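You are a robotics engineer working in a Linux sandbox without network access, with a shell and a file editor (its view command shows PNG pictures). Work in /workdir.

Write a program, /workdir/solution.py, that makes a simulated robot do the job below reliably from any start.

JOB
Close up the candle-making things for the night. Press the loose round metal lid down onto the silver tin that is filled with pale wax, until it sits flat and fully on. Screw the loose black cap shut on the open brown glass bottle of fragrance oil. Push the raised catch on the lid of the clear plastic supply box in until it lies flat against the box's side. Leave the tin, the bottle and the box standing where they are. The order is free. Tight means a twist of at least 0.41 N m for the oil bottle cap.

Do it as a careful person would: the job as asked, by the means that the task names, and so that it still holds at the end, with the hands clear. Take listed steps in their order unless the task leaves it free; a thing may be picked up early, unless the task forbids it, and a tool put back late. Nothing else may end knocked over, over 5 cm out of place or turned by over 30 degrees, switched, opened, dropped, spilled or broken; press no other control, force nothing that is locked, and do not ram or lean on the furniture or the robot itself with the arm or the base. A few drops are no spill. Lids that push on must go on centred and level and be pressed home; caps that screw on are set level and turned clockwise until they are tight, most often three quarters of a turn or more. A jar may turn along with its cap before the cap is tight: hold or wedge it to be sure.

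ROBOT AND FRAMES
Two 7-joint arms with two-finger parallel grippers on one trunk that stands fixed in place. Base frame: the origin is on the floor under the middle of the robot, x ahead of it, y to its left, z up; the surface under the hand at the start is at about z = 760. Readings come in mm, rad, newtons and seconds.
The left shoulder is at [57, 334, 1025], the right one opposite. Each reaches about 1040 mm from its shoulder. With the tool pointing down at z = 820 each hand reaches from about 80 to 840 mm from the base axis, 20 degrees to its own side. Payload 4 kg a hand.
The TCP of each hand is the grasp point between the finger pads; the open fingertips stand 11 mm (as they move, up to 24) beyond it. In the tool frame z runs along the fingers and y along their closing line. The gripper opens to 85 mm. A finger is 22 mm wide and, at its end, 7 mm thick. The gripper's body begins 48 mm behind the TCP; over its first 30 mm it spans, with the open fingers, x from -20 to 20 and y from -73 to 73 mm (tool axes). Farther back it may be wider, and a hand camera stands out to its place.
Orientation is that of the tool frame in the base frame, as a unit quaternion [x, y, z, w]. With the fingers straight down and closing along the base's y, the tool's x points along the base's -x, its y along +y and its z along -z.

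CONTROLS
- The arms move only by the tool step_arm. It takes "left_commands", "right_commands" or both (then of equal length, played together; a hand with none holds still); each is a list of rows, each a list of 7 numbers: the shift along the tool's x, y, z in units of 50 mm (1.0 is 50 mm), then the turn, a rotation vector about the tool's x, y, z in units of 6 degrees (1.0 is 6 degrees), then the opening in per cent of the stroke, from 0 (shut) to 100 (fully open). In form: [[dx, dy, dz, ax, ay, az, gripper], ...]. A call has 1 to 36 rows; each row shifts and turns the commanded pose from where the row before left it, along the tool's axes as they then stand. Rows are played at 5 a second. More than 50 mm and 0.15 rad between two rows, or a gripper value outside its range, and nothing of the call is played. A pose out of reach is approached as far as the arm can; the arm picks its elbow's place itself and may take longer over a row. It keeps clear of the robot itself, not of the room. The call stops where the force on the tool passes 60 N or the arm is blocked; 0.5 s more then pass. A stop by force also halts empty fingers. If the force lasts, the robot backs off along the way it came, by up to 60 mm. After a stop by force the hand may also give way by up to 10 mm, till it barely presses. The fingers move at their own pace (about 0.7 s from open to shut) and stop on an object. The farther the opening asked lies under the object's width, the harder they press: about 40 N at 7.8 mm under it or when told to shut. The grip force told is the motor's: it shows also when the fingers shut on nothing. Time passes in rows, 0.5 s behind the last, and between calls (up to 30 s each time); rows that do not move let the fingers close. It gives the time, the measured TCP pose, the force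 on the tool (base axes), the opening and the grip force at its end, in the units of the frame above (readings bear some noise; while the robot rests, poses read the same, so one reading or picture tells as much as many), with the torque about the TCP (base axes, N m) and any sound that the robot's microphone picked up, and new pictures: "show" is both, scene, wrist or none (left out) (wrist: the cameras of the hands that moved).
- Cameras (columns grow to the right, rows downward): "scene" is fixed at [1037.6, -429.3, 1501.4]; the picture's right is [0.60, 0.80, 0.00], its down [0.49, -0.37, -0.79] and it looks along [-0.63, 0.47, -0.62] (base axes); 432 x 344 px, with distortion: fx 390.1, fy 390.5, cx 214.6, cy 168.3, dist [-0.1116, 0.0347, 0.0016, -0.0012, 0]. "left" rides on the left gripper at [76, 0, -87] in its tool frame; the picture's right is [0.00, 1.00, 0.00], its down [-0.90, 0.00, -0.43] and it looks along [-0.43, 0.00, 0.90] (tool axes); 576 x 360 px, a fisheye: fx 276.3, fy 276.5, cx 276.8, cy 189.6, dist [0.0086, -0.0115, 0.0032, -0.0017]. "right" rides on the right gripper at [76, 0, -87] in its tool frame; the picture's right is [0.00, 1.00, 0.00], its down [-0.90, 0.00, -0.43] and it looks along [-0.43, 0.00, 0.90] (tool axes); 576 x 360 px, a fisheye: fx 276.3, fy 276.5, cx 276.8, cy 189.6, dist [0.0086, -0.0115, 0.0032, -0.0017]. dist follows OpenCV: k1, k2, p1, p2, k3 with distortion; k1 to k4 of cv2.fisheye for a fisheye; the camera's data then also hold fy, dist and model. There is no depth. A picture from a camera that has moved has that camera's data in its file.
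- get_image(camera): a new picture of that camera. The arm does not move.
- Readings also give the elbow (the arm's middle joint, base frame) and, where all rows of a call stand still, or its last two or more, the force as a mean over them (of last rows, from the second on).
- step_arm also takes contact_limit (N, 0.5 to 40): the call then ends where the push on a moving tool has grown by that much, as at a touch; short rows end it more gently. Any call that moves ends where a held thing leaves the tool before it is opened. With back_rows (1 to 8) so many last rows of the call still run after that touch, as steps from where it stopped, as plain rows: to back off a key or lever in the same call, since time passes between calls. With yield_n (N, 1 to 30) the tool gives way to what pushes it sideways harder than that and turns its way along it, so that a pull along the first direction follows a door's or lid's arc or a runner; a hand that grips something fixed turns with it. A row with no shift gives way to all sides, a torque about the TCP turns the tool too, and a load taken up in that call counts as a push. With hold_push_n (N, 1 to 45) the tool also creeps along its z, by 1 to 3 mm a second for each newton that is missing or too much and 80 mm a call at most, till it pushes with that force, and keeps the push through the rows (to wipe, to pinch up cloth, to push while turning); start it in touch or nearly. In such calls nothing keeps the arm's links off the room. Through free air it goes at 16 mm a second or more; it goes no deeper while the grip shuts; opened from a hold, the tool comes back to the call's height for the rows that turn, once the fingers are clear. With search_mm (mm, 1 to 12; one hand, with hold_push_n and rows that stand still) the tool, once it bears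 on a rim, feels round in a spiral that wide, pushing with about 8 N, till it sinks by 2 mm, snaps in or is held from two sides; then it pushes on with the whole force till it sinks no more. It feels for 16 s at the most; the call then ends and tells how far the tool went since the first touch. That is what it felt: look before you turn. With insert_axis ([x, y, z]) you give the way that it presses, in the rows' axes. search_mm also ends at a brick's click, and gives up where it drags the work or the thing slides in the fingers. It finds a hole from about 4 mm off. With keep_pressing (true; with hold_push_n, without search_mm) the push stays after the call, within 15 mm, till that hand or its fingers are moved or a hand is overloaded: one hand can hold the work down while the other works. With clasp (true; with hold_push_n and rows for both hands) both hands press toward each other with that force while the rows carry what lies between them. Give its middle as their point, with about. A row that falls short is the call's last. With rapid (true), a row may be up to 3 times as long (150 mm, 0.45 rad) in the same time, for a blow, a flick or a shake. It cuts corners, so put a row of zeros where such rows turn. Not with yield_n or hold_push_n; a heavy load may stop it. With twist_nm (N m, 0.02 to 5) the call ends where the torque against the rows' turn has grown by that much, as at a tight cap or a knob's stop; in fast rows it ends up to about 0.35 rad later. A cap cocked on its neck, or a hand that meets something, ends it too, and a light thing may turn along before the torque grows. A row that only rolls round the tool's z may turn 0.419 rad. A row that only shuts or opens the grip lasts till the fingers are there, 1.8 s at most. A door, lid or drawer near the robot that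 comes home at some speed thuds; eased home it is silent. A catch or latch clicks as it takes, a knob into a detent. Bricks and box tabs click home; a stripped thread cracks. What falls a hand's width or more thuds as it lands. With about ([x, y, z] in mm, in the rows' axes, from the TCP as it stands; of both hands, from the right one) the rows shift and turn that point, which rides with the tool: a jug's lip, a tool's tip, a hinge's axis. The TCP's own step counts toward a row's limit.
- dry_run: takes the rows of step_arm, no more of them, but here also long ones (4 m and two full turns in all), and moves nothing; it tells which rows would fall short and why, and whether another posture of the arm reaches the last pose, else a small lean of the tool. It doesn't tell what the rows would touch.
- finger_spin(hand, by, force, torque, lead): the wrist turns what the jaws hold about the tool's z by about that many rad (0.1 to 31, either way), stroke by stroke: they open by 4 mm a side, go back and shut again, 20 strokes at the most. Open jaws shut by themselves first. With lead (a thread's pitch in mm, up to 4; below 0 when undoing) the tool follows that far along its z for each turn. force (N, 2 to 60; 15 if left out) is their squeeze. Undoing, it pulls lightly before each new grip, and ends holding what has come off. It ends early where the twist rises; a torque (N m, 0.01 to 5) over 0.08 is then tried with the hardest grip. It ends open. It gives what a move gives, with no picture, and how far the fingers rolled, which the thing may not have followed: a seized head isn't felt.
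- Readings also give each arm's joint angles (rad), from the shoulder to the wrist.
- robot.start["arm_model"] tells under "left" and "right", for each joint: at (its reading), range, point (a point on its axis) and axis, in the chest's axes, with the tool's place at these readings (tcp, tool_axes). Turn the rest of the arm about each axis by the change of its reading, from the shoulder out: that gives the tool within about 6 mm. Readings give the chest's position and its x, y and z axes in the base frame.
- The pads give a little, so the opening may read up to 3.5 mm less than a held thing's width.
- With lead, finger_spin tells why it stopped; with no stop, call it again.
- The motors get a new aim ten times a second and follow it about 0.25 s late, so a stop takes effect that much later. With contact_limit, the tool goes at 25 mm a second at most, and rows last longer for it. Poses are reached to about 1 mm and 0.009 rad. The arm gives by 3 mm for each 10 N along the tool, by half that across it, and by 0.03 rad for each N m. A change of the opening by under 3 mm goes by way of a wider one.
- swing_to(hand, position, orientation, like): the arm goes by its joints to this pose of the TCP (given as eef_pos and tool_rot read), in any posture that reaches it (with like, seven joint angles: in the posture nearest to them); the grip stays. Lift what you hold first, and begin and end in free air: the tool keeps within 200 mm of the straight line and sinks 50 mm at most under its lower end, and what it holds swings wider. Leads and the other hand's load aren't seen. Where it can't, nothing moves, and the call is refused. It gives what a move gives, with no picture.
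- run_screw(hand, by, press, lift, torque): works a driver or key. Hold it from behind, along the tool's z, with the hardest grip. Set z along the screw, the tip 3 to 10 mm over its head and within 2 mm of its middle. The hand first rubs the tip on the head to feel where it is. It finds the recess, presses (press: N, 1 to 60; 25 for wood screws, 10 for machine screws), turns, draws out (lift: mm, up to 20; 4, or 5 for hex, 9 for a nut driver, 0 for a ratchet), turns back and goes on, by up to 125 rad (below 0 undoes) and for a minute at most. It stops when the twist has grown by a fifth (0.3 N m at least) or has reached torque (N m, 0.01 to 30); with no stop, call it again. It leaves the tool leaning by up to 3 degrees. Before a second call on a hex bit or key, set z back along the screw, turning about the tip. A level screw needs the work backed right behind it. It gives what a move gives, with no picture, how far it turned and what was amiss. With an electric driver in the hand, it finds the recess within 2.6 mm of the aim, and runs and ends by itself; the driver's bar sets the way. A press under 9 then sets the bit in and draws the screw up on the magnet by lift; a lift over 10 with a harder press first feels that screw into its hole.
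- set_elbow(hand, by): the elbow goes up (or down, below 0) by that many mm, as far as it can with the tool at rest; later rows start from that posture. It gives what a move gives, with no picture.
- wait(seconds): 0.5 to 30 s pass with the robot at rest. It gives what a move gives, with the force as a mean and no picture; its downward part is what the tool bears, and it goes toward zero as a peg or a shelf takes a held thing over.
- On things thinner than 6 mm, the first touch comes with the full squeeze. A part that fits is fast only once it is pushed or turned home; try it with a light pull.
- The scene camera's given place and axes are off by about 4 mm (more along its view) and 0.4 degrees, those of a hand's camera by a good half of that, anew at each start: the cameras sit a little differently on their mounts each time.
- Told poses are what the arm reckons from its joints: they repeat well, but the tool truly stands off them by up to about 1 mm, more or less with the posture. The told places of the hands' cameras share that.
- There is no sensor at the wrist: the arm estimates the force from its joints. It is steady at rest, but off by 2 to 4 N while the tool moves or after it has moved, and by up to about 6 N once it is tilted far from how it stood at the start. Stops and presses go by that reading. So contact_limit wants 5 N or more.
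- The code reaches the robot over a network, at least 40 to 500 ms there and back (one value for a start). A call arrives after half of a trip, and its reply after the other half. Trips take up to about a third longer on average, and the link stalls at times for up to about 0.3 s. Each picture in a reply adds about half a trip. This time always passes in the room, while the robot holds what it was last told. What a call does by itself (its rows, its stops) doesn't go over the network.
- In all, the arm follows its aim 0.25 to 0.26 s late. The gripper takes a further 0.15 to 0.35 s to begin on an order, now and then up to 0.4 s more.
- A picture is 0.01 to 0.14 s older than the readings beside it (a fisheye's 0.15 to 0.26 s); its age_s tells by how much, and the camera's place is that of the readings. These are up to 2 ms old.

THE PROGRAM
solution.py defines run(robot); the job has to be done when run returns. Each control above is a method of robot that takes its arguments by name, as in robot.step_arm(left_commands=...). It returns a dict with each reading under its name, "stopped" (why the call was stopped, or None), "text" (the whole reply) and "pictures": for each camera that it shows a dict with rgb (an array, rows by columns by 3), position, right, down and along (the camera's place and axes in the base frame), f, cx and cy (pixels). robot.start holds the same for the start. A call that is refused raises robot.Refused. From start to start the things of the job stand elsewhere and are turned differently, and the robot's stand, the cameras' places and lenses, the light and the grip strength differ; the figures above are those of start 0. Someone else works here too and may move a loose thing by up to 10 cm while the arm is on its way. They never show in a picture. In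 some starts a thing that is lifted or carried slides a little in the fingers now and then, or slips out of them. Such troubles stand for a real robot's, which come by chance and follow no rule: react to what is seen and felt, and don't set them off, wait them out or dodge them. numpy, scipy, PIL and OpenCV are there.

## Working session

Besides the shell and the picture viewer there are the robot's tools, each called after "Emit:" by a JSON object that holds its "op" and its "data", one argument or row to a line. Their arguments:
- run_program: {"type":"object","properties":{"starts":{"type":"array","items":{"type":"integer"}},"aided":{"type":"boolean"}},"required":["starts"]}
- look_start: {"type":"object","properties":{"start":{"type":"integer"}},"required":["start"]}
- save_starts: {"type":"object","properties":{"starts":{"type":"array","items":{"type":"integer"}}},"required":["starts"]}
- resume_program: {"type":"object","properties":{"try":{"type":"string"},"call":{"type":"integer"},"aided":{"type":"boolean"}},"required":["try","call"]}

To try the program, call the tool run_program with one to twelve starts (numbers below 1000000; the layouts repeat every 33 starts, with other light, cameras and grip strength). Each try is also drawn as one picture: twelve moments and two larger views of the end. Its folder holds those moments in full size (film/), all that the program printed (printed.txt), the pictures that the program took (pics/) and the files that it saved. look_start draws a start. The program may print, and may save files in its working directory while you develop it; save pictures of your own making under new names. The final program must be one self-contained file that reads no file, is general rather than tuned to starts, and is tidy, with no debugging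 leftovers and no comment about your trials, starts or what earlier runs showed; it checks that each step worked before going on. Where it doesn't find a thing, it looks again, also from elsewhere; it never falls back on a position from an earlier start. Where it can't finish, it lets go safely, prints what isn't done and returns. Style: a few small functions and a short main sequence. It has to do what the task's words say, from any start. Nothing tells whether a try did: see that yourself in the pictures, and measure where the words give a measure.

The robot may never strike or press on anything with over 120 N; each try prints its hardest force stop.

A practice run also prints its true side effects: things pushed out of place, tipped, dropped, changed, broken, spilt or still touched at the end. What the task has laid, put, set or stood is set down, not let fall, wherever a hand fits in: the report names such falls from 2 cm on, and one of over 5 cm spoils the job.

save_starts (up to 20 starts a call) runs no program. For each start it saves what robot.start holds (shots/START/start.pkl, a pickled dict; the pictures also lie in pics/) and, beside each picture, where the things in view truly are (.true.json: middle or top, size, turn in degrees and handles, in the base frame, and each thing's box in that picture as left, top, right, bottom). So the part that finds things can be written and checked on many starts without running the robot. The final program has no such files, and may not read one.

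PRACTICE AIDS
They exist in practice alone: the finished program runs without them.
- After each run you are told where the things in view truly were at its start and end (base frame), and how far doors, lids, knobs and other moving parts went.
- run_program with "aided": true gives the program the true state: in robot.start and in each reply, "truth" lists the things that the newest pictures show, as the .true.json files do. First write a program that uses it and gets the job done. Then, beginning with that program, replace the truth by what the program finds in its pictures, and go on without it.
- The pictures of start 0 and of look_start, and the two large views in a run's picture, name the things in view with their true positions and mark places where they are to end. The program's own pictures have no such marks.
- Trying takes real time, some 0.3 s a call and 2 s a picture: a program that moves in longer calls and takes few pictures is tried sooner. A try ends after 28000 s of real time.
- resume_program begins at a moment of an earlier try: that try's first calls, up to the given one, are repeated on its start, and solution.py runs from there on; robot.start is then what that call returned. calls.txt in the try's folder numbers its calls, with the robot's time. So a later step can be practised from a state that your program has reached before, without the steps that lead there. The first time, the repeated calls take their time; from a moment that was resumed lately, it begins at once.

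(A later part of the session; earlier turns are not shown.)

View /workdir/dev/v.png

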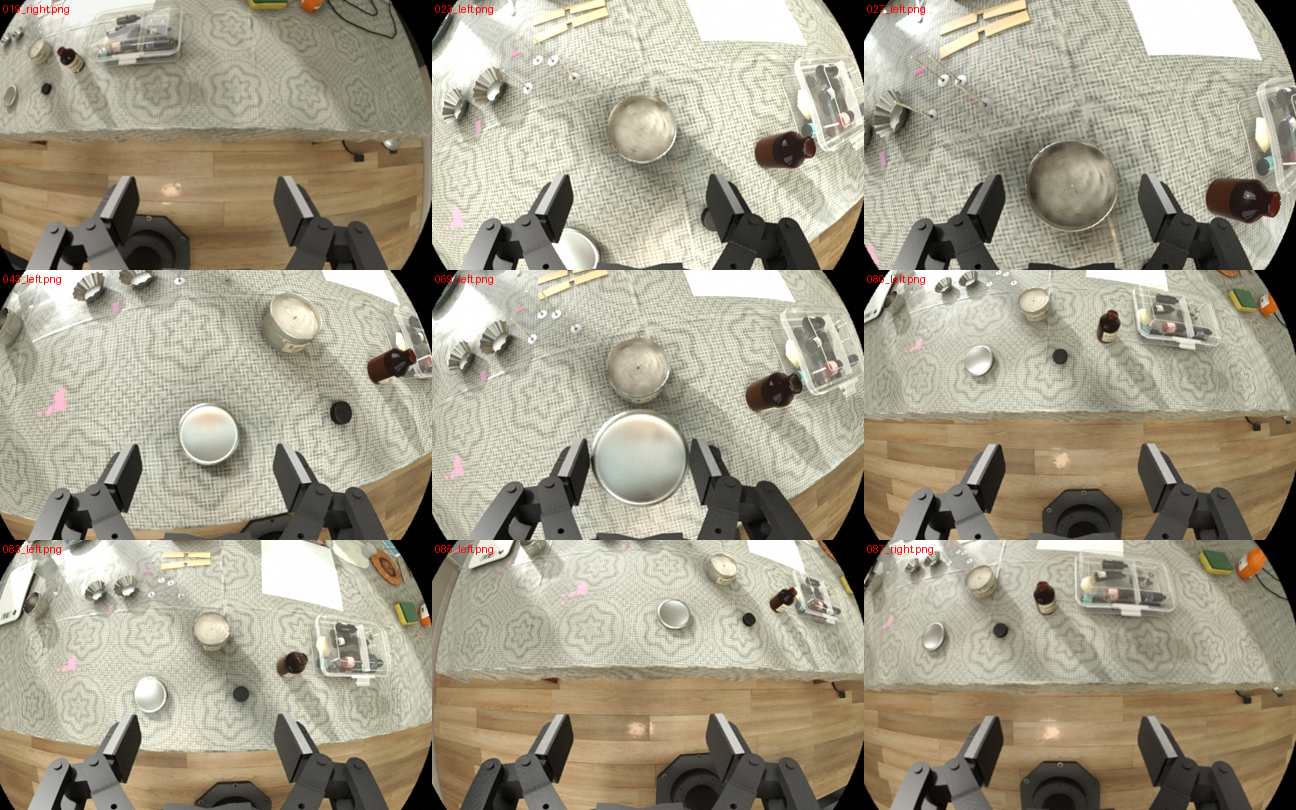

